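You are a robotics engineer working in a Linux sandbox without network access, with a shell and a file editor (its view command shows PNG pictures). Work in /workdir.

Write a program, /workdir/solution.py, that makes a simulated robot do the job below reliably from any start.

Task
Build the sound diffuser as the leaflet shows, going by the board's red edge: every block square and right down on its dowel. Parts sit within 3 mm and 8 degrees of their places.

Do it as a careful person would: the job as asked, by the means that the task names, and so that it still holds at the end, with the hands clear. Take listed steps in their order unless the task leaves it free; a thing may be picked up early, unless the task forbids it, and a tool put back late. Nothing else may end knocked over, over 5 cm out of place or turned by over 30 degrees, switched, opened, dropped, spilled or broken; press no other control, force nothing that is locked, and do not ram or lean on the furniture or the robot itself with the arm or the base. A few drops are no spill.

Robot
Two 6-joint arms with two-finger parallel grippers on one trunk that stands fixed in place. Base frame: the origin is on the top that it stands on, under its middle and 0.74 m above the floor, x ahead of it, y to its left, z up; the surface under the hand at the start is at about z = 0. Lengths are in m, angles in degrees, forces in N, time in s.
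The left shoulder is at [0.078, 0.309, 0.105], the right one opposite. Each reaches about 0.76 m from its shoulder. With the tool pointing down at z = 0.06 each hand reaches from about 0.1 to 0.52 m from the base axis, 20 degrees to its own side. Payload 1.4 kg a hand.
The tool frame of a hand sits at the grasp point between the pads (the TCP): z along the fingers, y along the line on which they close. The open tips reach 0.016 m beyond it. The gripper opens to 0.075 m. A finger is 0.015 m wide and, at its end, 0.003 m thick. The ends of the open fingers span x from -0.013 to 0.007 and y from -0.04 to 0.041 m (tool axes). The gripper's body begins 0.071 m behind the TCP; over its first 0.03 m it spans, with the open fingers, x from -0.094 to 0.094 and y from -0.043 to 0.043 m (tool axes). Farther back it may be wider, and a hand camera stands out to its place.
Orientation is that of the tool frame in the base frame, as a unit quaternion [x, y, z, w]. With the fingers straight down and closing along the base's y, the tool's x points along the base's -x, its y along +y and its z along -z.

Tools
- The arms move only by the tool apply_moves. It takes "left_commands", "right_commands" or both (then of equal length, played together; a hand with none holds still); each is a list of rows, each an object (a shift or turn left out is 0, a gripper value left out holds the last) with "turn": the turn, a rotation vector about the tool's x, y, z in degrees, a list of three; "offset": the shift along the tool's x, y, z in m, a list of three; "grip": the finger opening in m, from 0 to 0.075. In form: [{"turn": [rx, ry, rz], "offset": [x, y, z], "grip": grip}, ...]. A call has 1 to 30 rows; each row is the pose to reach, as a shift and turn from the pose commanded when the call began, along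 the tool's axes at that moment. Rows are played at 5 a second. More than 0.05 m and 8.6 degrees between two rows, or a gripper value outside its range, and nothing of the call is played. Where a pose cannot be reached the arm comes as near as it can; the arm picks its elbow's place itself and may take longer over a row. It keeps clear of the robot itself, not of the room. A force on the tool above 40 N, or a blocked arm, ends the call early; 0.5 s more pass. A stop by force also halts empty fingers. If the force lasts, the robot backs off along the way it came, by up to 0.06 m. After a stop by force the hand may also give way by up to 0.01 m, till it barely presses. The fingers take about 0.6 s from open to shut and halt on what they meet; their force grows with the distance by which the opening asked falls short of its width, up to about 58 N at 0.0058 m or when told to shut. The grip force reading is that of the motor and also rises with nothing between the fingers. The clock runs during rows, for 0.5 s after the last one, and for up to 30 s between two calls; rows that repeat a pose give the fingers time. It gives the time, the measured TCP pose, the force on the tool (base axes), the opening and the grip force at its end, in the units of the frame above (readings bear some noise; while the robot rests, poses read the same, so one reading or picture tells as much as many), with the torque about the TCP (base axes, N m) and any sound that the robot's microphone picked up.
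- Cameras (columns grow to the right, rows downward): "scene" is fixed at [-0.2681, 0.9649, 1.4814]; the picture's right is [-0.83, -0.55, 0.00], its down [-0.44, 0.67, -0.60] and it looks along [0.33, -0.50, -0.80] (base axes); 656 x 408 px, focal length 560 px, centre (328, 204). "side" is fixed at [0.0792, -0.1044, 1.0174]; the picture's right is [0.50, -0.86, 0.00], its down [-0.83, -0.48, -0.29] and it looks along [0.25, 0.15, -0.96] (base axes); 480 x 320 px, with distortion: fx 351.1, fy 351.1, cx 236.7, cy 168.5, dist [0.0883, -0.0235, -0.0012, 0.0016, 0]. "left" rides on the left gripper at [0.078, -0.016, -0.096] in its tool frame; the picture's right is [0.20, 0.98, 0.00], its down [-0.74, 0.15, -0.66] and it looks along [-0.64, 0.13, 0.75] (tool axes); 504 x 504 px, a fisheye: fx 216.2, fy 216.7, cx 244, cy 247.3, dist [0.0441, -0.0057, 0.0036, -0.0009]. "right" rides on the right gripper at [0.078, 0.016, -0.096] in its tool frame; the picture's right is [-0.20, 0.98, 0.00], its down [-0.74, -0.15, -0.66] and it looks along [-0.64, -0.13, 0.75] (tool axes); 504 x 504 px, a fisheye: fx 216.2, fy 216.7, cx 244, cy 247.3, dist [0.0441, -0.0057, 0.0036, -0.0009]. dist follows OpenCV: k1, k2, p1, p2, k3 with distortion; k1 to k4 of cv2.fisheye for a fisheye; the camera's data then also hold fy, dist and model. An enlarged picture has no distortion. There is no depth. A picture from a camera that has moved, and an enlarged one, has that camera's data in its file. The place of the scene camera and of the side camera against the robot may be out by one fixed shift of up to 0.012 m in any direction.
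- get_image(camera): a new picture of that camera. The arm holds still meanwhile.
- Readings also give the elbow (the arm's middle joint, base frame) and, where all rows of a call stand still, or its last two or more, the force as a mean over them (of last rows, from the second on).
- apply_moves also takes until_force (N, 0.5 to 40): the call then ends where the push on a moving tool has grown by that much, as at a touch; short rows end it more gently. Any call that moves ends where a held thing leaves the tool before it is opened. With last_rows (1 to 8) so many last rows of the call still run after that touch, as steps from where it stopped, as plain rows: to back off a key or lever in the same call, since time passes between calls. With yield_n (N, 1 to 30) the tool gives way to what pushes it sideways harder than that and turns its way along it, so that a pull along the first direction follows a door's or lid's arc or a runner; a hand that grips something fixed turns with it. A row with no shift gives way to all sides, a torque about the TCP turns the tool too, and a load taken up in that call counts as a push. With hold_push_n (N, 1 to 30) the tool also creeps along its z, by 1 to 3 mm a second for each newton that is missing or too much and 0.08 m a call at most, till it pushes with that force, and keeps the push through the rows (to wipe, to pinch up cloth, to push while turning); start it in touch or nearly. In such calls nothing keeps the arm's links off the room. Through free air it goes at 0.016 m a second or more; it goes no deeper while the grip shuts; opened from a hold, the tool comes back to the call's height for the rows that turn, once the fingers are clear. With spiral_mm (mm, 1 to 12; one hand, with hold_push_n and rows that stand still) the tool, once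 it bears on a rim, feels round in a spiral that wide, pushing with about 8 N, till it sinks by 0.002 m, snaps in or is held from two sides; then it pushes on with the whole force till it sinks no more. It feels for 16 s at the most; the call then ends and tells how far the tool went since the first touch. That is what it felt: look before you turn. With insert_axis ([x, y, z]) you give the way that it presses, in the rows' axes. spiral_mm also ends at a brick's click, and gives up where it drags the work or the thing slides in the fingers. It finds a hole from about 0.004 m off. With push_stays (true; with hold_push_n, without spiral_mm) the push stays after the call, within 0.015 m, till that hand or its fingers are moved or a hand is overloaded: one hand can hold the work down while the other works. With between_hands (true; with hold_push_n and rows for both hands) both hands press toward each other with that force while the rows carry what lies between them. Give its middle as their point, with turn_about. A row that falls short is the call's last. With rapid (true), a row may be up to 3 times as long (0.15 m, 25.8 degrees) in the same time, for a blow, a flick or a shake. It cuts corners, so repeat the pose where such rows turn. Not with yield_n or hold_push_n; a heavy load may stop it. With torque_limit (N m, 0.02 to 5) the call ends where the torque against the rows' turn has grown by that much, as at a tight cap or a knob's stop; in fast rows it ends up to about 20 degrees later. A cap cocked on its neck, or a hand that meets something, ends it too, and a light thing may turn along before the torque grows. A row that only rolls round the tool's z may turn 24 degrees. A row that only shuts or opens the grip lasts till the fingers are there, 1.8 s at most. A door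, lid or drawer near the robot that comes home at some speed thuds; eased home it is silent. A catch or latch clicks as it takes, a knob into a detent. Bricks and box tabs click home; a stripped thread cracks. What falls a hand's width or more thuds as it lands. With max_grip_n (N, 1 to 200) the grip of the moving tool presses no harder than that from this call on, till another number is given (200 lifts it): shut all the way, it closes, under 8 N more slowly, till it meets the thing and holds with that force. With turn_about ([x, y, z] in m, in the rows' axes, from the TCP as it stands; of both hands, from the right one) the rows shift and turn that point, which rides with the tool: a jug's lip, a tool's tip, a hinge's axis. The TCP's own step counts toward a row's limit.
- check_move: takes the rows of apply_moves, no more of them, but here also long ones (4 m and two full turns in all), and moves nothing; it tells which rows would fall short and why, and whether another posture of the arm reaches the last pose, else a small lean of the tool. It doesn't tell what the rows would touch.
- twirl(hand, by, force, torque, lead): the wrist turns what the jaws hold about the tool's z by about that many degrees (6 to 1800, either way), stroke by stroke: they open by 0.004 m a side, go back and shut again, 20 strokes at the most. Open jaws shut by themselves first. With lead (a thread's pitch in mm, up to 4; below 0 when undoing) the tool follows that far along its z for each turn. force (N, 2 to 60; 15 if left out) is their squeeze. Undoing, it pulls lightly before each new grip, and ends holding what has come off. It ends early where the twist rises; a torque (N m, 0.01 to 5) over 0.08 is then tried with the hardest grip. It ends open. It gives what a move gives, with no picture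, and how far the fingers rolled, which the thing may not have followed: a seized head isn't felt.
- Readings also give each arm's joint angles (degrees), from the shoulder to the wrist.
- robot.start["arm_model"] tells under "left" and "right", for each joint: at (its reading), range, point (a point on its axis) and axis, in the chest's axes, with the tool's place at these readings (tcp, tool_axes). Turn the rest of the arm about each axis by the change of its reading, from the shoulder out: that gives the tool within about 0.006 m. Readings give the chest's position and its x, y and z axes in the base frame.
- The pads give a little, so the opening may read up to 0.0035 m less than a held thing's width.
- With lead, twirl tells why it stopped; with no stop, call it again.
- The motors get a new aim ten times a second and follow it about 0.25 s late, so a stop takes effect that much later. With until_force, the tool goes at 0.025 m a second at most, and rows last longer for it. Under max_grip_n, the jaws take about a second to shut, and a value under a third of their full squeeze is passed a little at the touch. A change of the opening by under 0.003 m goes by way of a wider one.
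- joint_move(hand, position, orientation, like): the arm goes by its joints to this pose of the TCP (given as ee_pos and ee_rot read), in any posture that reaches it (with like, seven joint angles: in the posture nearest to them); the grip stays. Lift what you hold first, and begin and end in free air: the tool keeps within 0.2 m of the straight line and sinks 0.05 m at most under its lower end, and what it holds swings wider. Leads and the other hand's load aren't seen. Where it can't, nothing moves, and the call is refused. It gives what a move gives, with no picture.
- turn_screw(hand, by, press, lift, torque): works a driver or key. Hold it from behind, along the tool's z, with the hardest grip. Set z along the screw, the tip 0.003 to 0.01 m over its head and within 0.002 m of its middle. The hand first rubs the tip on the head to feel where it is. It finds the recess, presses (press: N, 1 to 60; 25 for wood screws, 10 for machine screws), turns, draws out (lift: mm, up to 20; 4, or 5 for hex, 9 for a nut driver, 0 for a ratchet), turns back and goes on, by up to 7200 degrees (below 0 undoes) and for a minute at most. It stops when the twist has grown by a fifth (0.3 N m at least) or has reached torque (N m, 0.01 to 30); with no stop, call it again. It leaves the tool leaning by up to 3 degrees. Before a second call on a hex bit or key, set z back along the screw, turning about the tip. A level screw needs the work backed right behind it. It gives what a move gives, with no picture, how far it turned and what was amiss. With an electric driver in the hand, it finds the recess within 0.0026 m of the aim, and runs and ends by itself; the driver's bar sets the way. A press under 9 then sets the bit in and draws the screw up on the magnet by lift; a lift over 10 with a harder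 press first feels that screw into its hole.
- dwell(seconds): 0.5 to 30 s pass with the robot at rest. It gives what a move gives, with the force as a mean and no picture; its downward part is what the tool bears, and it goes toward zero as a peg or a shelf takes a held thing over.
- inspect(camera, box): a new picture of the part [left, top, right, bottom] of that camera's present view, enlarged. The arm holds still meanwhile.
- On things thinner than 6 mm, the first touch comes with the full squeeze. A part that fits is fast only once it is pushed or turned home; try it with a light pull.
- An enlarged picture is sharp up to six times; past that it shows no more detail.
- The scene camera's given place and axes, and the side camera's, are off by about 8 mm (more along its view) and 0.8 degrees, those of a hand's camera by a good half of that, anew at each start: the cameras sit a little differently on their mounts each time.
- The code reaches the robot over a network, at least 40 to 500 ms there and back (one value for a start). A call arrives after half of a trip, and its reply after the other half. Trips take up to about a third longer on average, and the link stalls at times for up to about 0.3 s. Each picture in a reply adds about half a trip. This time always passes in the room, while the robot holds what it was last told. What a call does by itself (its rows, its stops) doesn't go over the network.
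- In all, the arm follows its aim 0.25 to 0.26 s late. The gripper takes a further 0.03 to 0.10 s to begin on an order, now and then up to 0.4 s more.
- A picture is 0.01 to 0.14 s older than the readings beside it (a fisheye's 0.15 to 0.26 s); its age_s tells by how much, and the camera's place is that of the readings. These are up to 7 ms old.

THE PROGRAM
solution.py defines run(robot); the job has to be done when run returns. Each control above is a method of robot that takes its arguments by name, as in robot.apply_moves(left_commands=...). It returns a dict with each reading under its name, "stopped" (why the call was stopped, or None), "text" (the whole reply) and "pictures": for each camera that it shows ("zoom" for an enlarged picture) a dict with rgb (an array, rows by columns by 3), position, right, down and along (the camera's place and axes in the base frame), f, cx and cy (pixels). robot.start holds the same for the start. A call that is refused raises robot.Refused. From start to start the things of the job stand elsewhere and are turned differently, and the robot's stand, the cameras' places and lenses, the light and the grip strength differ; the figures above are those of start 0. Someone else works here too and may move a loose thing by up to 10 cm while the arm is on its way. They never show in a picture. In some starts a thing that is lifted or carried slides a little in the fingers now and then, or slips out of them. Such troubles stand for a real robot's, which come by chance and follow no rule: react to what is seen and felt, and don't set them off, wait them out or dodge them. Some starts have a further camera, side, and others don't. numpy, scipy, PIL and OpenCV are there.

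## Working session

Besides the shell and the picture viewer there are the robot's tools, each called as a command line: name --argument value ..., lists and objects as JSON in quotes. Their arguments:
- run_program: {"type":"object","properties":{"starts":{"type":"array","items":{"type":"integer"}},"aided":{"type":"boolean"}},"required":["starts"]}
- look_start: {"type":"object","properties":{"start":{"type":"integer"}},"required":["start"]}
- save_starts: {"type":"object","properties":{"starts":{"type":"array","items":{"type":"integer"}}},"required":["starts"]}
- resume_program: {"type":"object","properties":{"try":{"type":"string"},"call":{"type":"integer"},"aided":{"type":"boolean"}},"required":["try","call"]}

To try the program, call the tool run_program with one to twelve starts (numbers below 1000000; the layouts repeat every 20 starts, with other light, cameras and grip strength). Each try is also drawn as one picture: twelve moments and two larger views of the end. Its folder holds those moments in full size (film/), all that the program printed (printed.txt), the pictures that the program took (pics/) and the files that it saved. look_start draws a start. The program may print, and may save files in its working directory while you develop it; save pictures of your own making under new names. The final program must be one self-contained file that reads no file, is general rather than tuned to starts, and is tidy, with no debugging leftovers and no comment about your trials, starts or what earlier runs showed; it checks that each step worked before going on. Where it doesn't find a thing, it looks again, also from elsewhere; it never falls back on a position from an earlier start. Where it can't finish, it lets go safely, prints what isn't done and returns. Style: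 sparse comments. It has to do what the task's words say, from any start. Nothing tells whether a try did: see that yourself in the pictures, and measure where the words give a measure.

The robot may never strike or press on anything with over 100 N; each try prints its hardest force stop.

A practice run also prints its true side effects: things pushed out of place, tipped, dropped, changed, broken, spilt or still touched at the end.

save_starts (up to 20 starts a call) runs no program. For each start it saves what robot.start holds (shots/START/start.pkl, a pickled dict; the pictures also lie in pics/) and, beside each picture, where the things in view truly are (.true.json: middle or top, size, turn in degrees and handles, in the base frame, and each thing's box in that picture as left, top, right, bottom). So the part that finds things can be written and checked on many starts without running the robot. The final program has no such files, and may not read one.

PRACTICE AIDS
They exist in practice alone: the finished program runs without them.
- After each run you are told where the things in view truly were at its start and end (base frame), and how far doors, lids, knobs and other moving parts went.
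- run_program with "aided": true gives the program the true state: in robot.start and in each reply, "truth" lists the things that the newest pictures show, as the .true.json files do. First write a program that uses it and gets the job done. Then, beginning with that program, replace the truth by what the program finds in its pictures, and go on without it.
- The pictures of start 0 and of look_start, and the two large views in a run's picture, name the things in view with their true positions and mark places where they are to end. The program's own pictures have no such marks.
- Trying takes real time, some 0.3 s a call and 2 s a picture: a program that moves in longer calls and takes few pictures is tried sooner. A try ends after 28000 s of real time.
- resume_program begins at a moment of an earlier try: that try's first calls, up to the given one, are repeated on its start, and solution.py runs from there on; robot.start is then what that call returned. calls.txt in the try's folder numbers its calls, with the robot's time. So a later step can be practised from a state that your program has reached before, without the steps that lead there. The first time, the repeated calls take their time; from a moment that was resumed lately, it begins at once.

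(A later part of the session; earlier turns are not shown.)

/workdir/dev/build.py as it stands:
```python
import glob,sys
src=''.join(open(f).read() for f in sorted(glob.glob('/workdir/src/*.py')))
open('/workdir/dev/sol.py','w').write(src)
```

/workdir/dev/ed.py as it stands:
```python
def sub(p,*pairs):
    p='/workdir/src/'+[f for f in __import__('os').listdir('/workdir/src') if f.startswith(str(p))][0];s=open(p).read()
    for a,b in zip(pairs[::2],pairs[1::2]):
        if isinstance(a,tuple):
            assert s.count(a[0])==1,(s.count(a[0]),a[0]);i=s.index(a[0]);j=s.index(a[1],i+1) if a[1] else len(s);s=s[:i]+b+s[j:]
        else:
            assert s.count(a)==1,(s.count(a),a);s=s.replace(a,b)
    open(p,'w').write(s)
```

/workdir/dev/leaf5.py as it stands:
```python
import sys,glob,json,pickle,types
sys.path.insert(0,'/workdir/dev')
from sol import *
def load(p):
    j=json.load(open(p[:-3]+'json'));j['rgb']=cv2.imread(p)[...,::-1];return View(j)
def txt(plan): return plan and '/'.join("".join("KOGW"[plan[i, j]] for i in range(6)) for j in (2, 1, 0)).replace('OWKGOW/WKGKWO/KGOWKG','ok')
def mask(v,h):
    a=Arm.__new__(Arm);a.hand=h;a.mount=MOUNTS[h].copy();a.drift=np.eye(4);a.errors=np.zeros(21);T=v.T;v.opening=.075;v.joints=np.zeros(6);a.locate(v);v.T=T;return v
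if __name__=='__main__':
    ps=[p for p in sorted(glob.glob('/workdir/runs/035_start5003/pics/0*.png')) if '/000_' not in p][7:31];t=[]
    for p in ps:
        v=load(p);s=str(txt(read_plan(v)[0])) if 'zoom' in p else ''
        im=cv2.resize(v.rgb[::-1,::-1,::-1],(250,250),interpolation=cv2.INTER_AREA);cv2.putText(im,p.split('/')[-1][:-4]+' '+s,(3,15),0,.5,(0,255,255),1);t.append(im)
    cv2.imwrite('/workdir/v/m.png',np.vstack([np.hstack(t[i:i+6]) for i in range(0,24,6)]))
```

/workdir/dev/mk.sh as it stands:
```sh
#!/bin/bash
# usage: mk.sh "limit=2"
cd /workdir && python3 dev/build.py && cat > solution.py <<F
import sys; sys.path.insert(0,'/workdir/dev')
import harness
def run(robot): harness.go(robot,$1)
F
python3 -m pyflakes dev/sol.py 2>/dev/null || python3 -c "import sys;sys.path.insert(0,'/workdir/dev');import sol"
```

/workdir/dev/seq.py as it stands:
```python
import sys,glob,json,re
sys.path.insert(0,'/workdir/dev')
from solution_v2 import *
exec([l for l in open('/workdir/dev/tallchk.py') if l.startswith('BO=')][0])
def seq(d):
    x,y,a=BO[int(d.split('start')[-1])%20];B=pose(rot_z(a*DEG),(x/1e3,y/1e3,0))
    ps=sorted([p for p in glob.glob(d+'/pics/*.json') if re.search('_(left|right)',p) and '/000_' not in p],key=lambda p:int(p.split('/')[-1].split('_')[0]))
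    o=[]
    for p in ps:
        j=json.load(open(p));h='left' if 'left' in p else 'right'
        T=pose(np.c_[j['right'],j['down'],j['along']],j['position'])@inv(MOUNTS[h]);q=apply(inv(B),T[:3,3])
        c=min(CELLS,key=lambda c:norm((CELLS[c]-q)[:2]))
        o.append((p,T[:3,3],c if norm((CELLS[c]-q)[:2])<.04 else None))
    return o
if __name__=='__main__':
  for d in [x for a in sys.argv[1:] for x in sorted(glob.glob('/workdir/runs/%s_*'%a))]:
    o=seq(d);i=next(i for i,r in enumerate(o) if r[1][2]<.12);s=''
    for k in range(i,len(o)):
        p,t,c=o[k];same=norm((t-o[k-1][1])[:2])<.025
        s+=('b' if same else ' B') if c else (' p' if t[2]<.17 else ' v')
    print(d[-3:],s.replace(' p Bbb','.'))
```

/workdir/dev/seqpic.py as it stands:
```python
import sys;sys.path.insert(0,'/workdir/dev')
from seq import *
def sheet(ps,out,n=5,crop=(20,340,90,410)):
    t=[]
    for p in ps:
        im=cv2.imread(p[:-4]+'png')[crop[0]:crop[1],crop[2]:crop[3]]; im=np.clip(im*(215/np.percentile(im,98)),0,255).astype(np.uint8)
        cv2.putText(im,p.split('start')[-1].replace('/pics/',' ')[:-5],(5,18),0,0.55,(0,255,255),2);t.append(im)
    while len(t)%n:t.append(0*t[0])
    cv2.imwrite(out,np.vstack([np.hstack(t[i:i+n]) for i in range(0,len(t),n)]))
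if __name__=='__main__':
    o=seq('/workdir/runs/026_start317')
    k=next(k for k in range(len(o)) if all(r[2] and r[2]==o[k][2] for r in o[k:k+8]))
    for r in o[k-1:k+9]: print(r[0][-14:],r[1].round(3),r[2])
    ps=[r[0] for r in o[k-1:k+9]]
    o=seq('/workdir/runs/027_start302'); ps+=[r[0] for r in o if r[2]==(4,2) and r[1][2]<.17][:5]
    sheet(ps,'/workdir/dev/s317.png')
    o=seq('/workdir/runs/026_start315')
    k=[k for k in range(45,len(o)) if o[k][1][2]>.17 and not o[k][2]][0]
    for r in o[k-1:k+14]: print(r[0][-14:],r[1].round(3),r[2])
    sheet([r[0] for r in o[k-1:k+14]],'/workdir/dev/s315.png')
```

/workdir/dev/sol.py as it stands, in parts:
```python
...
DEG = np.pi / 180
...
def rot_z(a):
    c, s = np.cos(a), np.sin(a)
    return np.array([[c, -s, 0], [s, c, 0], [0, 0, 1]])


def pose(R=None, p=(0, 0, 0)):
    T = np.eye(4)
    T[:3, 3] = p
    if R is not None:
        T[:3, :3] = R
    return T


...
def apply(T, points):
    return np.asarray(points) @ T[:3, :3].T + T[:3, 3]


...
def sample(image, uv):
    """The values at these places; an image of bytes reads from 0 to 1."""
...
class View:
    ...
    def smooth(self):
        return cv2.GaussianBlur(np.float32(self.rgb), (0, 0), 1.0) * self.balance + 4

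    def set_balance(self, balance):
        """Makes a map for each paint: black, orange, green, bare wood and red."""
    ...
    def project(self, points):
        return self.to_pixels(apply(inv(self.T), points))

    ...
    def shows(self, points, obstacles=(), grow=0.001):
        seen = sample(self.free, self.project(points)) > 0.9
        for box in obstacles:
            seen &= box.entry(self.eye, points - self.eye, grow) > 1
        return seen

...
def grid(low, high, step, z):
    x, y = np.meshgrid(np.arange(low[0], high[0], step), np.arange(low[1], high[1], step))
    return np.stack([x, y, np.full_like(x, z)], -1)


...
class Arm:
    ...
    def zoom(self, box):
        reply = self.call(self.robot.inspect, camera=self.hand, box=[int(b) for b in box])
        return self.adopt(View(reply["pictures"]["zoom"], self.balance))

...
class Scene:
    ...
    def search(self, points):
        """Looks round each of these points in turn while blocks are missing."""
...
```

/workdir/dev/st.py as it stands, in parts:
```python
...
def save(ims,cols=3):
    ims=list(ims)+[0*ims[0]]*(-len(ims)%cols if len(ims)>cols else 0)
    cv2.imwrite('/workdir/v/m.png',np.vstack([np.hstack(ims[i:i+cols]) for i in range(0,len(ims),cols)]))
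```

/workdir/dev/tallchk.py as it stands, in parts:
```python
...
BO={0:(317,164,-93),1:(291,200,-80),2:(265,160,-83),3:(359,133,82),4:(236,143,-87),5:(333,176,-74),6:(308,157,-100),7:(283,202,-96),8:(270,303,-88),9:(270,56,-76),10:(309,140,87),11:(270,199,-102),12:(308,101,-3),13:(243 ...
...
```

View /workdir/v/m.png

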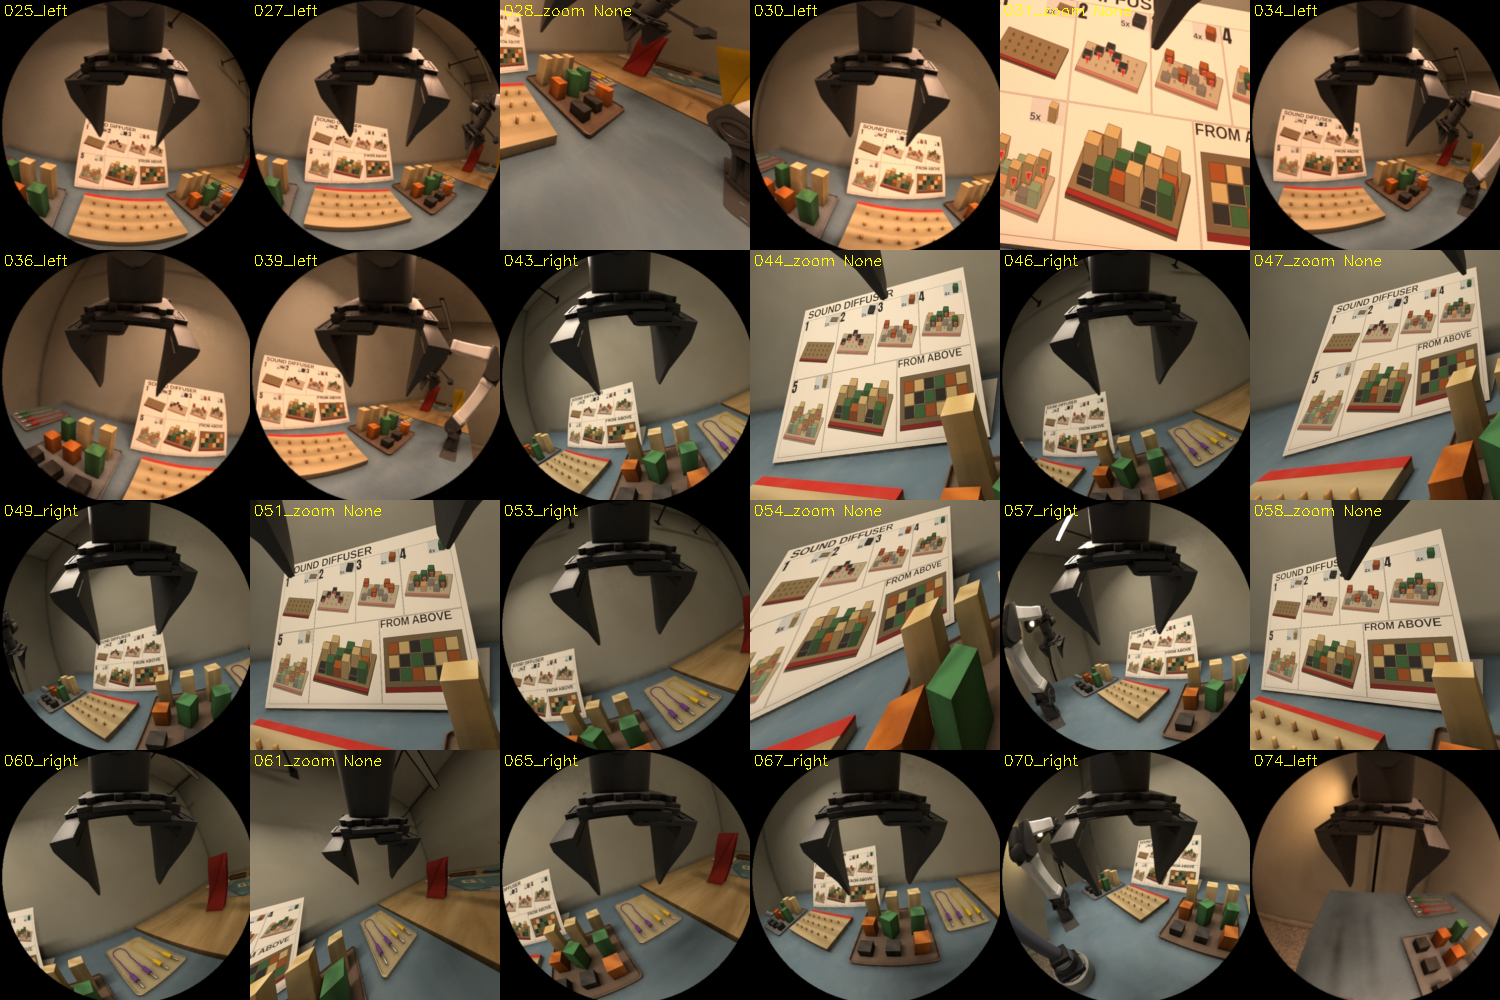

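```bash
cd /workdir; ls shots | wc -l; nproc; cat > dev/cast.py <<'E'
from leaf5 import *
import re
exec([l for l in open('/workdir/dev/tallchk.py') if l.startswith('BO=')][0])
np.set_printoptions(precision=2,suppress=True,linewidth=200)
def runs():
    seen={}
    for d in sorted(glob.glob('/workdir/runs/0[1-9]*')):
        if re.search(r'start\d+$',d) and glob.glob(d+'/pics/*zoom.png'): seen.setdefault(int(d.split('start')[-1]),d)
    return seen
def ring(d): return [p for p in sorted(glob.glob(d+'/pics/0*.png')) if '/000_' not in p][:7]
def white(vs):
    px=np.vstack([v.smooth()[(v.free>0)&(v.rgb.max(2)<250)] for v in vs]);lv=px.min(1)
    return np.median(px[lv>np.percentile(lv,99)],0)
if __name__=='__main__':
  R=[]
  for s,d in runs().items():
    x,y,a=BO[s%20];B=pose(rot_z(a*DEG),(x/1e3,y/1e3,0));pts=apply(B,grid((-.08,-.03),(.08,.04),.01,.021).reshape(-1,3))
    for h in('left','right'):
        vs=[mask(load(p),h) for p in ring(d) if h in p]
        w=np.median(np.vstack([sample(v.smooth(),v.project(pts[v.shows(pts)])) for v in vs]),0);p=white(vs)
        R.append((s,h=='left',*np.log(w/w[1])[[0,2]],*np.log(p/p[1])[[0,2]],w[0],p[1]))
  R=np.array(R);R=R[np.isfinite(R).all(1)];np.save('/workdir/dev/cast.npy',R)
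  print(len(R),R.mean(0),R.std(0),R.min(0),R.max(0),sep='\n');E=R[:,2:4]-R[:,4:6];print('wood-paper',E.mean(0),E.std(0),E.min(0),E.max(0))
  print(R[R[:,0]==5003]);print(R[np.argsort(R[:,5]-R[:,4])[[0,1,2,-3,-2,-1]]]);print(R[np.argsort(-np.abs(E-np.median(E,0)).max(1))[:6]])
E
cd dev; python3 cast.py 2>&1 | grep -v -i warn
```

```text
20
2
264
[1524.52    0.5     0.15   -0.33    0.06   -0.11  161.07  198.53]
[2108.42    0.5     0.04    0.04    0.03    0.03   20.42   19.68]
[  1.     0.     0.05  -0.49  -0.04  -0.25 115.41 142.14]
[5019.      1.      0.34   -0.12    0.25   -0.04  234.62  243.88]
wood-paper [ 0.1  -0.22] [0.02 0.02] [ 0.08 -0.25] [ 0.23 -0.03]
[[5003.      1.      0.34   -0.49    0.25   -0.25  215.82  192.08]
 [5003.      0.      0.21   -0.32    0.09   -0.16  179.15  205.49]]
[[5003.      1.      0.34   -0.49    0.25   -0.25  215.82  192.08]
 [4418.      0.      0.2    -0.45    0.11   -0.2   190.25  203.67]
 [  25.      1.      0.24   -0.39    0.15   -0.16  161.45  190.71]
 [ 318.      0.      0.07   -0.26   -0.02   -0.05  188.17  232.92]
 [  61.      1.      0.07   -0.24   -0.02   -0.04  163.92  243.88]
 [5006.      1.      0.06   -0.26   -0.03   -0.04  143.77  196.14]]
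[[4416.      0.      0.17   -0.12    0.02   -0.09  123.98  173.92]
 [ 116.      0.      0.28   -0.16    0.05   -0.11  157.13  195.66]
 [4403.      0.      0.21   -0.18    0.08   -0.09  117.2   164.59]
 [  36.      0.      0.26   -0.21    0.06   -0.11  145.96  184.2 ]
 [ 316.      0.      0.28   -0.29    0.08   -0.17  181.85  211.99]
 [5016.      0.      0.25   -0.25    0.08   -0.12  161.5   203.27]]
```

save_starts --starts '[6000,6001,6002,6003,6004,6005,6006,6007,6008,6009,6010,6011,6012,6013,6014,6015,6016,6017,6018,6019]'

```text
shots/6000: start.pkl, pics/000_scene.true.json, pics/000_right.true.json, pics/000_left.true.json, pics/000_side.true.json
shots/6001: start.pkl, pics/000_scene.true.json, pics/000_right.true.json, pics/000_left.true.json, pics/000_side.true.json
shots/6002: start.pkl, pics/000_scene.true.json, pics/000_right.true.json, pics/000_left.true.json, pics/000_side.true.json
shots/6003: start.pkl, pics/000_scene.true.json, pics/000_right.true.json, pics/000_left.true.json, pics/000_side.true.json
shots/6004: start.pkl, pics/000_scene.true.json, pics/000_right.true.json, pics/000_left.true.json, pics/000_side.true.json
shots/6005: start.pkl, pics/000_scene.true.json, pics/000_right.true.json, pics/000_left.true.json, pics/000_side.true.json
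shots/6006: start.pkl, pics/000_scene.true.json, pics/000_right.true.json, pics/000_left.true.json, pics/000_side.true.json
shots/6007: start.pkl, pics/000_scene.true.json, pics/000_right.true.json, pics/000_left.true.json, pics/000_side.true.json
shots/6008: start.pkl, pics/000_scene.true.json, pics/000_right.true.json, pics/000_left.true.json, pics/000_side.true.json
shots/6009: start.pkl, pics/000_scene.true.json, pics/000_right.true.json, pics/000_left.true.json, pics/000_side.true.json
shots/6010: start.pkl, pics/000_scene.true.json, pics/000_right.true.json, pics/000_left.true.json, pics/000_side.true.json
shots/6011: start.pkl, pics/000_scene.true.json, pics/000_right.true.json, pics/000_left.true.json, pics/000_side.true.json
shots/6012: start.pkl, pics/000_scene.true.json, pics/000_right.true.json, pics/000_left.true.json, pics/000_side.true.json
shots/6013: start.pkl, pics/000_scene.true.json, pics/000_right.true.json, pics/000_left.true.json, pics/000_side.true.json
shots/6014: start.pkl, pics/000_scene.true.json, pics/000_right.true.json, pics/000_left.true.json, pics/000_side.true.json
shots/6015: start.pkl, pics/000_scene.true.json, pics/000_right.true.json, pics/000_left.true.json, pics/000_side.true.json
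shots/6016: start.pkl, pics/000_scene.true.json, pics/000_right.true.json, pics/000_left.true.json, pics/000_side.true.json
shots/6017: start.pkl, pics/000_scene.true.json, pics/000_right.true.json, pics/000_left.true.json, pics/000_side.true.json
shots/6018: start.pkl, pics/000_scene.true.json, pics/000_right.true.json, pics/000_left.true.json, pics/000_side.true.json
shots/6019: start.pkl, pics/000_scene.true.json, pics/000_right.true.json, pics/000_left.true.json, pics/000_side.true.json
```

```bash
cd /workdir; python3 - <<'E'
import sys;sys.path.insert(0,'/workdir/dev')
from ed import sub
sub('1','HEIGHTS = (','PAPER_TINT, WOOD_TINT = (1.06, 1, 0.89), (1.162, 1, 0.712)\nHEIGHTS = (')
sub('2','def paper(view):','''def lightest_colours(views):
    colours = np.vstack([view.smooth()[(view.free > 0) & (view.rgb.max(2) < 250)] for view in views])
    return colours[colours.min(1) >= np.percentile(colours.min(1), 99)]


def paper(view):''')
sub('3','    def find_fingers(self','''    def match_tint(self, colours, tint, views):
        """Corrects the camera's colour cast, also in its past views, so that these colours get this tint."""
        colour = np.median(colours, 0)
        self.balance = self.balance * tint * colour[1] / colour
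        for view in views:
            if view.arm is self:
                view.set_balance(self.balance)

    def find_fingers(self''',
'''MOUNTS[self.hand][:3].T))})''','''MOUNTS[self.hand][:3].T))}, self.balance)''')
sub('4','''            if not arm.find_fingers(ring):''','''            arm.match_tint(lightest_colours(ring), PAPER_TINT, ring)
            if not arm.find_fingers(ring):''',
'''                    colour = np.median(np.vstack(wood), 0)
                    arm.balance = arm.balance * np.exp([0.15, 0, -0.34]) * colour[1] / colour
''','''                    arm.match_tint(np.vstack(wood), WOOD_TINT, views)
                    print("  balance", arm.balance.round(2))  # DBG
''','''                view.set_balance(view.arm.balance)
''','',
'''((-3, 0.24), (-15, 0.21), (9, 0.26), (-28, 0.24), (24, 0.24), (-45, 0.24))''',
'''((-3, 0.24, 0.25), (-15, 0.21, 0.25), (9, 0.27, 0.28), (-5, 0.34, 0.32), (-28, 0.24, 0.25),
                  (24, 0.3, 0.3), (-45, 0.24, 0.25))''',
'for arm, (turn, radius) in','for arm, (turn, radius, z) in','radius, 0.25, 50 * DEG)','radius, z, 50 * DEG)')
E
python3 dev/build.py; sed -i 's/;i=next(i for i,r in enumerate(o) if r\[1\]\[2\]<.12);/;i=next((i for i,r in enumerate(o) if r[1][2]<.12),len(o));/' dev/seq.py; python3 dev/seq.py 035; cat dev/harness.py | head -70
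```

```text
000 .... p v v v.............. B B
001 .................. B B
002 .................. B B
003 
004 .... p p.............. B B
005 ................ p p. p p. B B
006  p v v v............... p v B v p p p p... B B
007 .................. B B
008 ............ p p...... B B
009 .... p p..............bb B B
import pickle,time,traceback,numpy as np
from rec import loadlog
class Stop(BaseException): pass
class Rec:
    """logs calls; may replay a prefix from an earlier log"""
    def __init__(s,robot,prefix=None,write=True):
        s._r=robot;s._p=prefix or [];s.n=0;s.start=prefix[0][2] if prefix else robot.start
        s.Refused=robot.Refused if robot else type('Refused',(Exception,),{})
        s._f=open('log.pkl','wb') if write else None;s._dump(('start',{},s.start));s.last=s.start;s.t=0
    def __reduce__(s): return (dict,())
    def _dump(s,x):
        if s._f: pickle.dump(x,s._f);s._f.flush()
    def __getattr__(s,n):
        if n.startswith('_'): raise AttributeError(n)
        def f(**k):
            s.n+=1
            if s.n<len(s._p):
                m,a,r=s._p[s.n]
                if m!=n or set(x for x in a if 'commands' in x)!=set(x for x in k if 'commands' in x): raise Stop('replay differs at %d: %s vs %s'%(s.n,m,n))
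            elif s._r is None: raise Stop('end of log')
            else:
                t0=time.time()
                try: r=getattr(s._r,n)(**k);r['real']=time.time()-t0
                except s.Refused as e: r={'refused':str(e)}
            if n=='get_image' and 'job' in s.__dict__: r['state']=pickle.dumps(s.job)
            s._dump((n,k,r))
            if 'refused' in r: raise s.Refused(r['refused'])
            s.last=r;s.t=r.get('t',s.t);return r
        return f
def go(robot,limit=99,resume=None,hook=None,**over):
    import sol
    np.set_printoptions(suppress=True,linewidth=200)
    sol.LIMIT=limit;open('sol_used.txt','w').write(open(sol.__file__).read())
    for k,v in over.items(): setattr(sol,k,v)
    t0=time.time();c0=time.process_time()
    r=Rec(robot,loadlog('/workdir/runs/'+resume[0])[:resume[1]+1] if resume else None)
    import contextlib,sys,re
    if hook: __import__('hooks').install(hook,r)
    with open('dbg.txt','w',buffering=1) as f, contextlib.redirect_stdout(f):
        try: sol.run(r)
        except Exception: traceback.print_exc(file=sys.stdout);print('CRASH')
        except Stop as e: print('CRASH stop',e)
    L=open('dbg.txt').read().split('\n')
    print('\n'.join([l[:130] for l in L if re.search('TROUBLE|CRASH|Not done|not clear|HOOK',l) and 'on its way' not in l][:16]))
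    print('placed',len(r.job.placed()))
    print('calls',r.n,'sim',r.t,'real',round(time.time()-t0),'cpu',round(time.process_time()-c0),'MB',__import__('resource').getrusage(0).ru_maxrss//1024)
```

save_starts --starts '[6020,6021,6022,6023,6024,6025,6026,6027,6028,6029,6030,6031,6032,6033,6034,6035,6036,6037,6038,6039]'

```text
shots/6020: start.pkl, pics/000_scene.true.json, pics/000_right.true.json, pics/000_left.true.json, pics/000_side.true.json
shots/6021: start.pkl, pics/000_scene.true.json, pics/000_right.true.json, pics/000_left.true.json, pics/000_side.true.json
shots/6022: start.pkl, pics/000_scene.true.json, pics/000_right.true.json, pics/000_left.true.json, pics/000_side.true.json
shots/6023: start.pkl, pics/000_scene.true.json, pics/000_right.true.json, pics/000_left.true.json, pics/000_side.true.json
shots/6024: start.pkl, pics/000_scene.true.json, pics/000_right.true.json, pics/000_left.true.json, pics/000_side.true.json
shots/6025: start.pkl, pics/000_scene.true.json, pics/000_right.true.json, pics/000_left.true.json, pics/000_side.true.json
shots/6026: start.pkl, pics/000_scene.true.json, pics/000_right.true.json, pics/000_left.true.json, pics/000_side.true.json
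shots/6027: start.pkl, pics/000_scene.true.json, pics/000_right.true.json, pics/000_left.true.json, pics/000_side.true.json
shots/6028: start.pkl, pics/000_scene.true.json, pics/000_right.true.json, pics/000_left.true.json, pics/000_side.true.json
shots/6029: start.pkl, pics/000_scene.true.json, pics/000_right.true.json, pics/000_left.true.json, pics/000_side.true.json
shots/6030: start.pkl, pics/000_scene.true.json, pics/000_right.true.json, pics/000_left.true.json, pics/000_side.true.json
shots/6031: start.pkl, pics/000_scene.true.json, pics/000_right.true.json, pics/000_left.true.json, pics/000_side.true.json
shots/6032: start.pkl, pics/000_scene.true.json, pics/000_right.true.json, pics/000_left.true.json, pics/000_side.true.json
shots/6033: start.pkl, pics/000_scene.true.json, pics/000_right.true.json, pics/000_left.true.json, pics/000_side.true.json
shots/6034: start.pkl, pics/000_scene.true.json, pics/000_right.true.json, pics/000_left.true.json, pics/000_side.true.json
shots/6035: start.pkl, pics/000_scene.true.json, pics/000_right.true.json, pics/000_left.true.json, pics/000_side.true.json
shots/6036: start.pkl, pics/000_scene.true.json, pics/000_right.true.json, pics/000_left.true.json, pics/000_side.true.json
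shots/6037: start.pkl, pics/000_scene.true.json, pics/000_right.true.json, pics/000_left.true.json, pics/000_side.true.json
shots/6038: start.pkl, pics/000_scene.true.json, pics/000_right.true.json, pics/000_left.true.json, pics/000_side.true.json
shots/6039: start.pkl, pics/000_scene.true.json, pics/000_right.true.json, pics/000_left.true.json, pics/000_side.true.json
```

save_starts --starts '[6040,6041,6042,6043,6044,6045,6046,6047,6048,6049,6050,6051,6052,6053,6054,6055,6056,6057,6058,6059]'

```text
shots/6040: start.pkl, pics/000_scene.true.json, pics/000_right.true.json, pics/000_left.true.json, pics/000_side.true.json
shots/6041: start.pkl, pics/000_scene.true.json, pics/000_right.true.json, pics/000_left.true.json, pics/000_side.true.json
shots/6042: start.pkl, pics/000_scene.true.json, pics/000_right.true.json, pics/000_left.true.json, pics/000_side.true.json
shots/6043: start.pkl, pics/000_scene.true.json, pics/000_right.true.json, pics/000_left.true.json, pics/000_side.true.json
shots/6044: start.pkl, pics/000_scene.true.json, pics/000_right.true.json, pics/000_left.true.json, pics/000_side.true.json
shots/6045: start.pkl, pics/000_scene.true.json, pics/000_right.true.json, pics/000_left.true.json, pics/000_side.true.json
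shots/6046: start.pkl, pics/000_scene.true.json, pics/000_right.true.json, pics/000_left.true.json, pics/000_side.true.json
shots/6047: start.pkl, pics/000_scene.true.json, pics/000_right.true.json, pics/000_left.true.json, pics/000_side.true.json
shots/6048: start.pkl, pics/000_scene.true.json, pics/000_right.true.json, pics/000_left.true.json, pics/000_side.true.json
shots/6049: start.pkl, pics/000_scene.true.json, pics/000_right.true.json, pics/000_left.true.json, pics/000_side.true.json
shots/6050: start.pkl, pics/000_scene.true.json, pics/000_right.true.json, pics/000_left.true.json, pics/000_side.true.json
shots/6051: start.pkl, pics/000_scene.true.json, pics/000_right.true.json, pics/000_left.true.json, pics/000_side.true.json
shots/6052: start.pkl, pics/000_scene.true.json, pics/000_right.true.json, pics/000_left.true.json, pics/000_side.true.json
shots/6053: start.pkl, pics/000_scene.true.json, pics/000_right.true.json, pics/000_left.true.json, pics/000_side.true.json
shots/6054: start.pkl, pics/000_scene.true.json, pics/000_right.true.json, pics/000_left.true.json, pics/000_side.true.json
shots/6055: start.pkl, pics/000_scene.true.json, pics/000_right.true.json, pics/000_left.true.json, pics/000_side.true.json
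shots/6056: start.pkl, pics/000_scene.true.json, pics/000_right.true.json, pics/000_left.true.json, pics/000_side.true.json
shots/6057: start.pkl, pics/000_scene.true.json, pics/000_right.true.json, pics/000_left.true.json, pics/000_side.true.json
shots/6058: start.pkl, pics/000_scene.true.json, pics/000_right.true.json, pics/000_left.true.json, pics/000_side.true.json
shots/6059: start.pkl, pics/000_scene.true.json, pics/000_right.true.json, pics/000_left.true.json, pics/000_side.true.json
```

save_starts --starts '[6060,6061,6062,6063,6064,6065,6066,6067,6068,6069,6070,6071,6072,6073,6074,6075,6076,6077,6078,6079]'

```text
shots/6060: start.pkl, pics/000_scene.true.json, pics/000_right.true.json, pics/000_left.true.json, pics/000_side.true.json
shots/6061: start.pkl, pics/000_scene.true.json, pics/000_right.true.json, pics/000_left.true.json, pics/000_side.true.json
shots/6062: start.pkl, pics/000_scene.true.json, pics/000_right.true.json, pics/000_left.true.json, pics/000_side.true.json
shots/6063: start.pkl, pics/000_scene.true.json, pics/000_right.true.json, pics/000_left.true.json, pics/000_side.true.json
shots/6064: start.pkl, pics/000_scene.true.json, pics/000_right.true.json, pics/000_left.true.json, pics/000_side.true.json
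shots/6065: start.pkl, pics/000_scene.true.json, pics/000_right.true.json, pics/000_left.true.json, pics/000_side.true.json
shots/6066: start.pkl, pics/000_scene.true.json, pics/000_right.true.json, pics/000_left.true.json, pics/000_side.true.json
shots/6067: start.pkl, pics/000_scene.true.json, pics/000_right.true.json, pics/000_left.true.json, pics/000_side.true.json
shots/6068: start.pkl, pics/000_scene.true.json, pics/000_right.true.json, pics/000_left.true.json, pics/000_side.true.json
shots/6069: start.pkl, pics/000_scene.true.json, pics/000_right.true.json, pics/000_left.true.json, pics/000_side.true.json
shots/6070: start.pkl, pics/000_scene.true.json, pics/000_right.true.json, pics/000_left.true.json, pics/000_side.true.json
shots/6071: start.pkl, pics/000_scene.true.json, pics/000_right.true.json, pics/000_left.true.json, pics/000_side.true.json
shots/6072: start.pkl, pics/000_scene.true.json, pics/000_right.true.json, pics/000_left.true.json, pics/000_side.true.json
shots/6073: start.pkl, pics/000_scene.true.json, pics/000_right.true.json, pics/000_left.true.json, pics/000_side.true.json
shots/6074: start.pkl, pics/000_scene.true.json, pics/000_right.true.json, pics/000_left.true.json, pics/000_side.true.json
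shots/6075: start.pkl, pics/000_scene.true.json, pics/000_right.true.json, pics/000_left.true.json, pics/000_side.true.json
shots/6076: start.pkl, pics/000_scene.true.json, pics/000_right.true.json, pics/000_left.true.json, pics/000_side.true.json
shots/6077: start.pkl, pics/000_scene.true.json, pics/000_right.true.json, pics/000_left.true.json, pics/000_side.true.json
shots/6078: start.pkl, pics/000_scene.true.json, pics/000_right.true.json, pics/000_left.true.json, pics/000_side.true.json
shots/6079: start.pkl, pics/000_scene.true.json, pics/000_right.true.json, pics/000_left.true.json, pics/000_side.true.json
```

save_starts --starts '[6080,6081,6082,6083,6084,6085,6086,6087,6088,6089,6090,6091,6092,6093,6094,6095,6096,6097,6098,6099]'

```text
shots/6080: start.pkl, pics/000_scene.true.json, pics/000_right.true.json, pics/000_left.true.json, pics/000_side.true.json
shots/6081: start.pkl, pics/000_scene.true.json, pics/000_right.true.json, pics/000_left.true.json, pics/000_side.true.json
shots/6082: start.pkl, pics/000_scene.true.json, pics/000_right.true.json, pics/000_left.true.json, pics/000_side.true.json
shots/6083: start.pkl, pics/000_scene.true.json, pics/000_right.true.json, pics/000_left.true.json, pics/000_side.true.json
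shots/6084: start.pkl, pics/000_scene.true.json, pics/000_right.true.json, pics/000_left.true.json, pics/000_side.true.json
shots/6085: start.pkl, pics/000_scene.true.json, pics/000_right.true.json, pics/000_left.true.json, pics/000_side.true.json
shots/6086: start.pkl, pics/000_scene.true.json, pics/000_right.true.json, pics/000_left.true.json, pics/000_side.true.json
shots/6087: start.pkl, pics/000_scene.true.json, pics/000_right.true.json, pics/000_left.true.json, pics/000_side.true.json
shots/6088: start.pkl, pics/000_scene.true.json, pics/000_right.true.json, pics/000_left.true.json, pics/000_side.true.json
shots/6089: start.pkl, pics/000_scene.true.json, pics/000_right.true.json, pics/000_left.true.json, pics/000_side.true.json
shots/6090: start.pkl, pics/000_scene.true.json, pics/000_right.true.json, pics/000_left.true.json, pics/000_side.true.json
shots/6091: start.pkl, pics/000_scene.true.json, pics/000_right.true.json, pics/000_left.true.json, pics/000_side.true.json
shots/6092: start.pkl, pics/000_scene.true.json, pics/000_right.true.json, pics/000_left.true.json, pics/000_side.true.json
shots/6093: start.pkl, pics/000_scene.true.json, pics/000_right.true.json, pics/000_left.true.json, pics/000_side.true.json
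shots/6094: start.pkl, pics/000_scene.true.json, pics/000_right.true.json, pics/000_left.true.json, pics/000_side.true.json
shots/6095: start.pkl, pics/000_scene.true.json, pics/000_right.true.json, pics/000_left.true.json, pics/000_side.true.json
shots/6096: start.pkl, pics/000_scene.true.json, pics/000_right.true.json, pics/000_left.true.json, pics/000_side.true.json
shots/6097: start.pkl, pics/000_scene.true.json, pics/000_right.true.json, pics/000_left.true.json, pics/000_side.true.json
shots/6098: start.pkl, pics/000_scene.true.json, pics/000_right.true.json, pics/000_left.true.json, pics/000_side.true.json
shots/6099: start.pkl, pics/000_scene.true.json, pics/000_right.true.json, pics/000_left.true.json, pics/000_side.true.json
```

```bash
cd /workdir; cat > dev/screen.py <<'E'
import glob,re,cv2,numpy as np,collections
np.set_printoptions(precision=2,suppress=True,linewidth=200)
P={}
for p in glob.glob('/workdir/shots/*/pics/000_*.png')+glob.glob('/workdir/runs/*/pics/000_*.png'):
    m=re.search(r'(?:shots/|start)(\d+)/pics/000_(left|right|scene|side)\.png',p)
    if m: P.setdefault((int(m[1]),m[2]),p)
R={}
for (s,c),p in P.items():
    im=cv2.imread(p)[...,::-1].astype(np.float32);h,w=im.shape[:2];im=im[h//6:-h//6,w//6:-w//6];g=im.mean(2)
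    b=cv2.GaussianBlur(im,(0,0),2)+2;ok=(b.max(2)<245)&(b.min(2)>25);m=np.log(b[ok]).mean(0)
    noise=np.median(np.abs(g-cv2.GaussianBlur(g,(0,0),1.5))[ok])*1.5
    gr=lambda sg:np.hypot(*np.gradient(cv2.GaussianBlur(g,(0,0),sg)))
    a,b2=gr(.6),gr(2.);top=b2>np.percentile(b2,98.5)
    R[s,c]=np.array([m[0]-m[1],m[2]-m[1],np.log(g.mean()),np.log(noise/g.mean()),np.log(np.percentile(a[top],90)/np.percentile(b2[top],90)),np.log(np.percentile(g,90)/np.percentile(g,15))])
G=collections.defaultdict(list)
for (s,c),v in R.items(): G[s%20,c].append(v)
K=list(R);D=np.array([R[k]-np.median(G[k[0]%20,k[1]],0) for k in K]);hand=np.array([k[1] in('left','right') for k in K])
D=np.c_[D[:,0]-D[:,1],D[:,0]+D[:,1],D[:,2:]]
print(len(K),hand.sum())
for i,n in enumerate(('warm','magenta','bright','noise','sharp','contrast')):
    o=[j for j in np.argsort(D[:,i]) if hand[j]]
    print(n,'sd %.2f'%D[hand,i].std(),'others',D[~hand,i].min().round(2),D[~hand,i].max().round(2),' '.join('%d%s:%.2f'%(K[j][0],K[j][1][0],D[j,i]) for j in o[:4]+o[-4:]))
E
python3 dev/screen.py; python3 - <<'E'
import sys;sys.path.insert(0,'/workdir/dev')
from seqpic import *
o=seq('/workdir/runs/035_start5006')
ps=o[-25:-10]
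for r in ps: print(r[0][-14:],r[1].round(3),end='; ')
sheet([r[0] for r in ps],'/workdir/dev/s.png',5,(20,300,110,390))
E
```

```text
996 498
warm sd 0.06 others -0.21 0.25 6061l:-0.19 5006l:-0.17 6030r:-0.16 67l:-0.15 4414l:0.15 6020l:0.18 4418r:0.23 5003l:0.37
magenta sd 0.03 others -0.09 0.1 6023r:-0.10 6033l:-0.10 6009r:-0.09 26r:-0.07 6028r:0.07 13r:0.07 305l:0.07 6074l:0.10
bright sd 0.13 others -0.7 0.41 37l:-0.46 310r:-0.44 10l:-0.42 6070l:-0.41 6095r:0.36 5003l:0.39 4406r:0.40 35r:0.55
noise sd 0.33 others -0.74 0.7 6011l:-0.82 6031l:-0.77 5003r:-0.73 4406r:-0.72 5011r:0.85 49l:0.90 4405r:0.90 6027l:0.94
sharp sd 0.09 others -0.34 0.27 6081r:-0.32 48r:-0.25 60r:-0.24 302r:-0.22 6002l:0.20 24l:0.22 6097r:0.22 6024l:0.25
contrast sd 0.07 others -0.55 1.0 51l:-0.23 6076l:-0.22 5005l:-0.20 51r:-0.18 10l:0.20 0l:0.21 310r:0.24 6055l:0.26
358_right.json [0.343 0.036 0.238]; 363_right.json [0.341 0.044 0.125]; 369_right.json [0.342 0.043 0.154]; /372_left.json [ 0.429 -0.077  0.156]; /382_left.json [0.427 0.095 0.195]; /384_left.json [0.377 0.067 0.197]; /386_left.json [0.363 0.006 0.196]; 389_right.json [ 0.499 -0.064  0.086]; 396_right.json [ 0.308 -0.197  0.051]; /402_left.json [ 0.326 -0.172  0.09 ]; /408_left.json [ 0.313 -0.169  0.097]; /415_left.json [ 0.321 -0.185  0.164]; /421_left.json [0.329 0.258 0.227]; /424_left.json [0.326 0.254 0.137]; /428_left.json [0.328 0.253 0.162]; 
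```

View /workdir/dev/s.png

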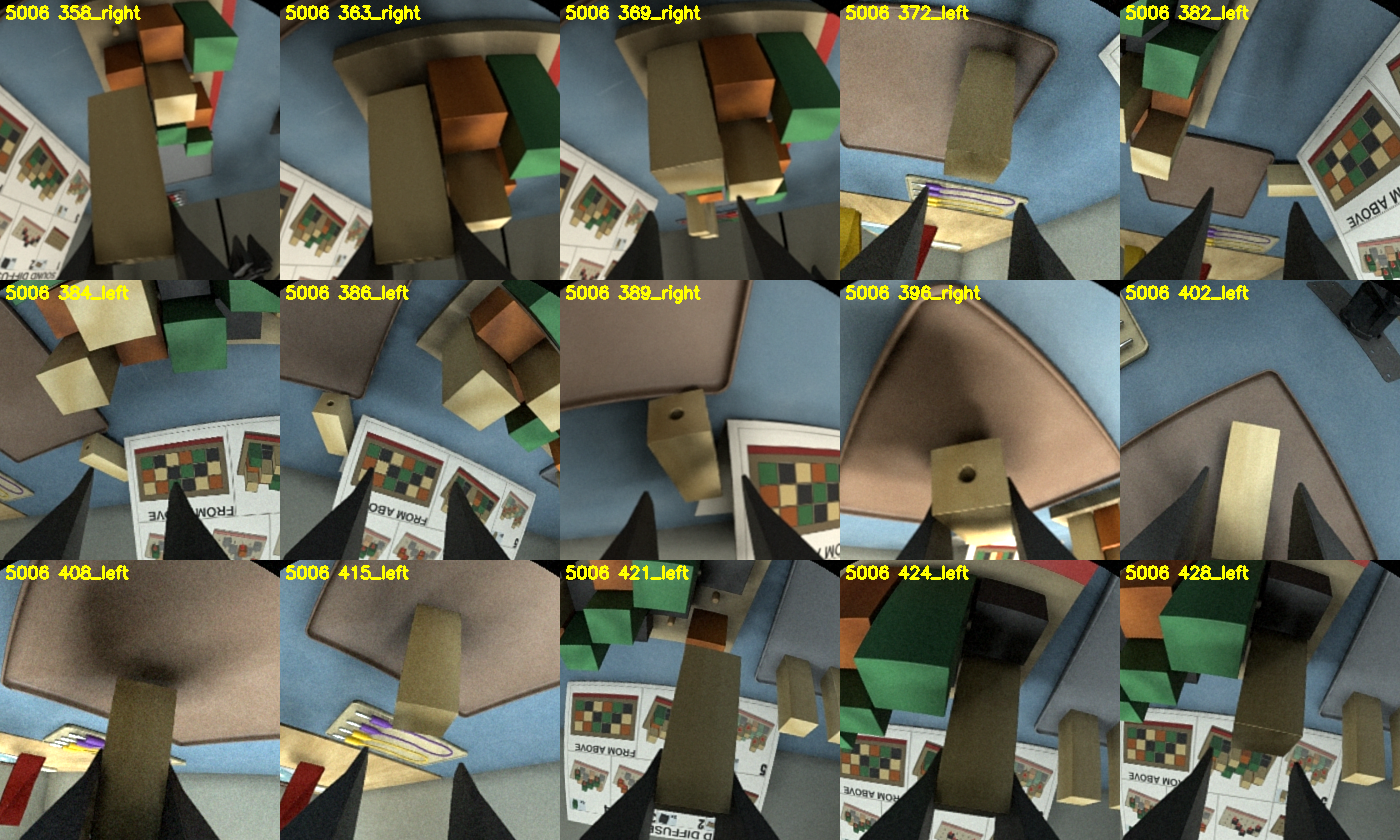

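```bash
cd /workdir; dev/mk.sh "limit=99"
```

```text
(no output)
```

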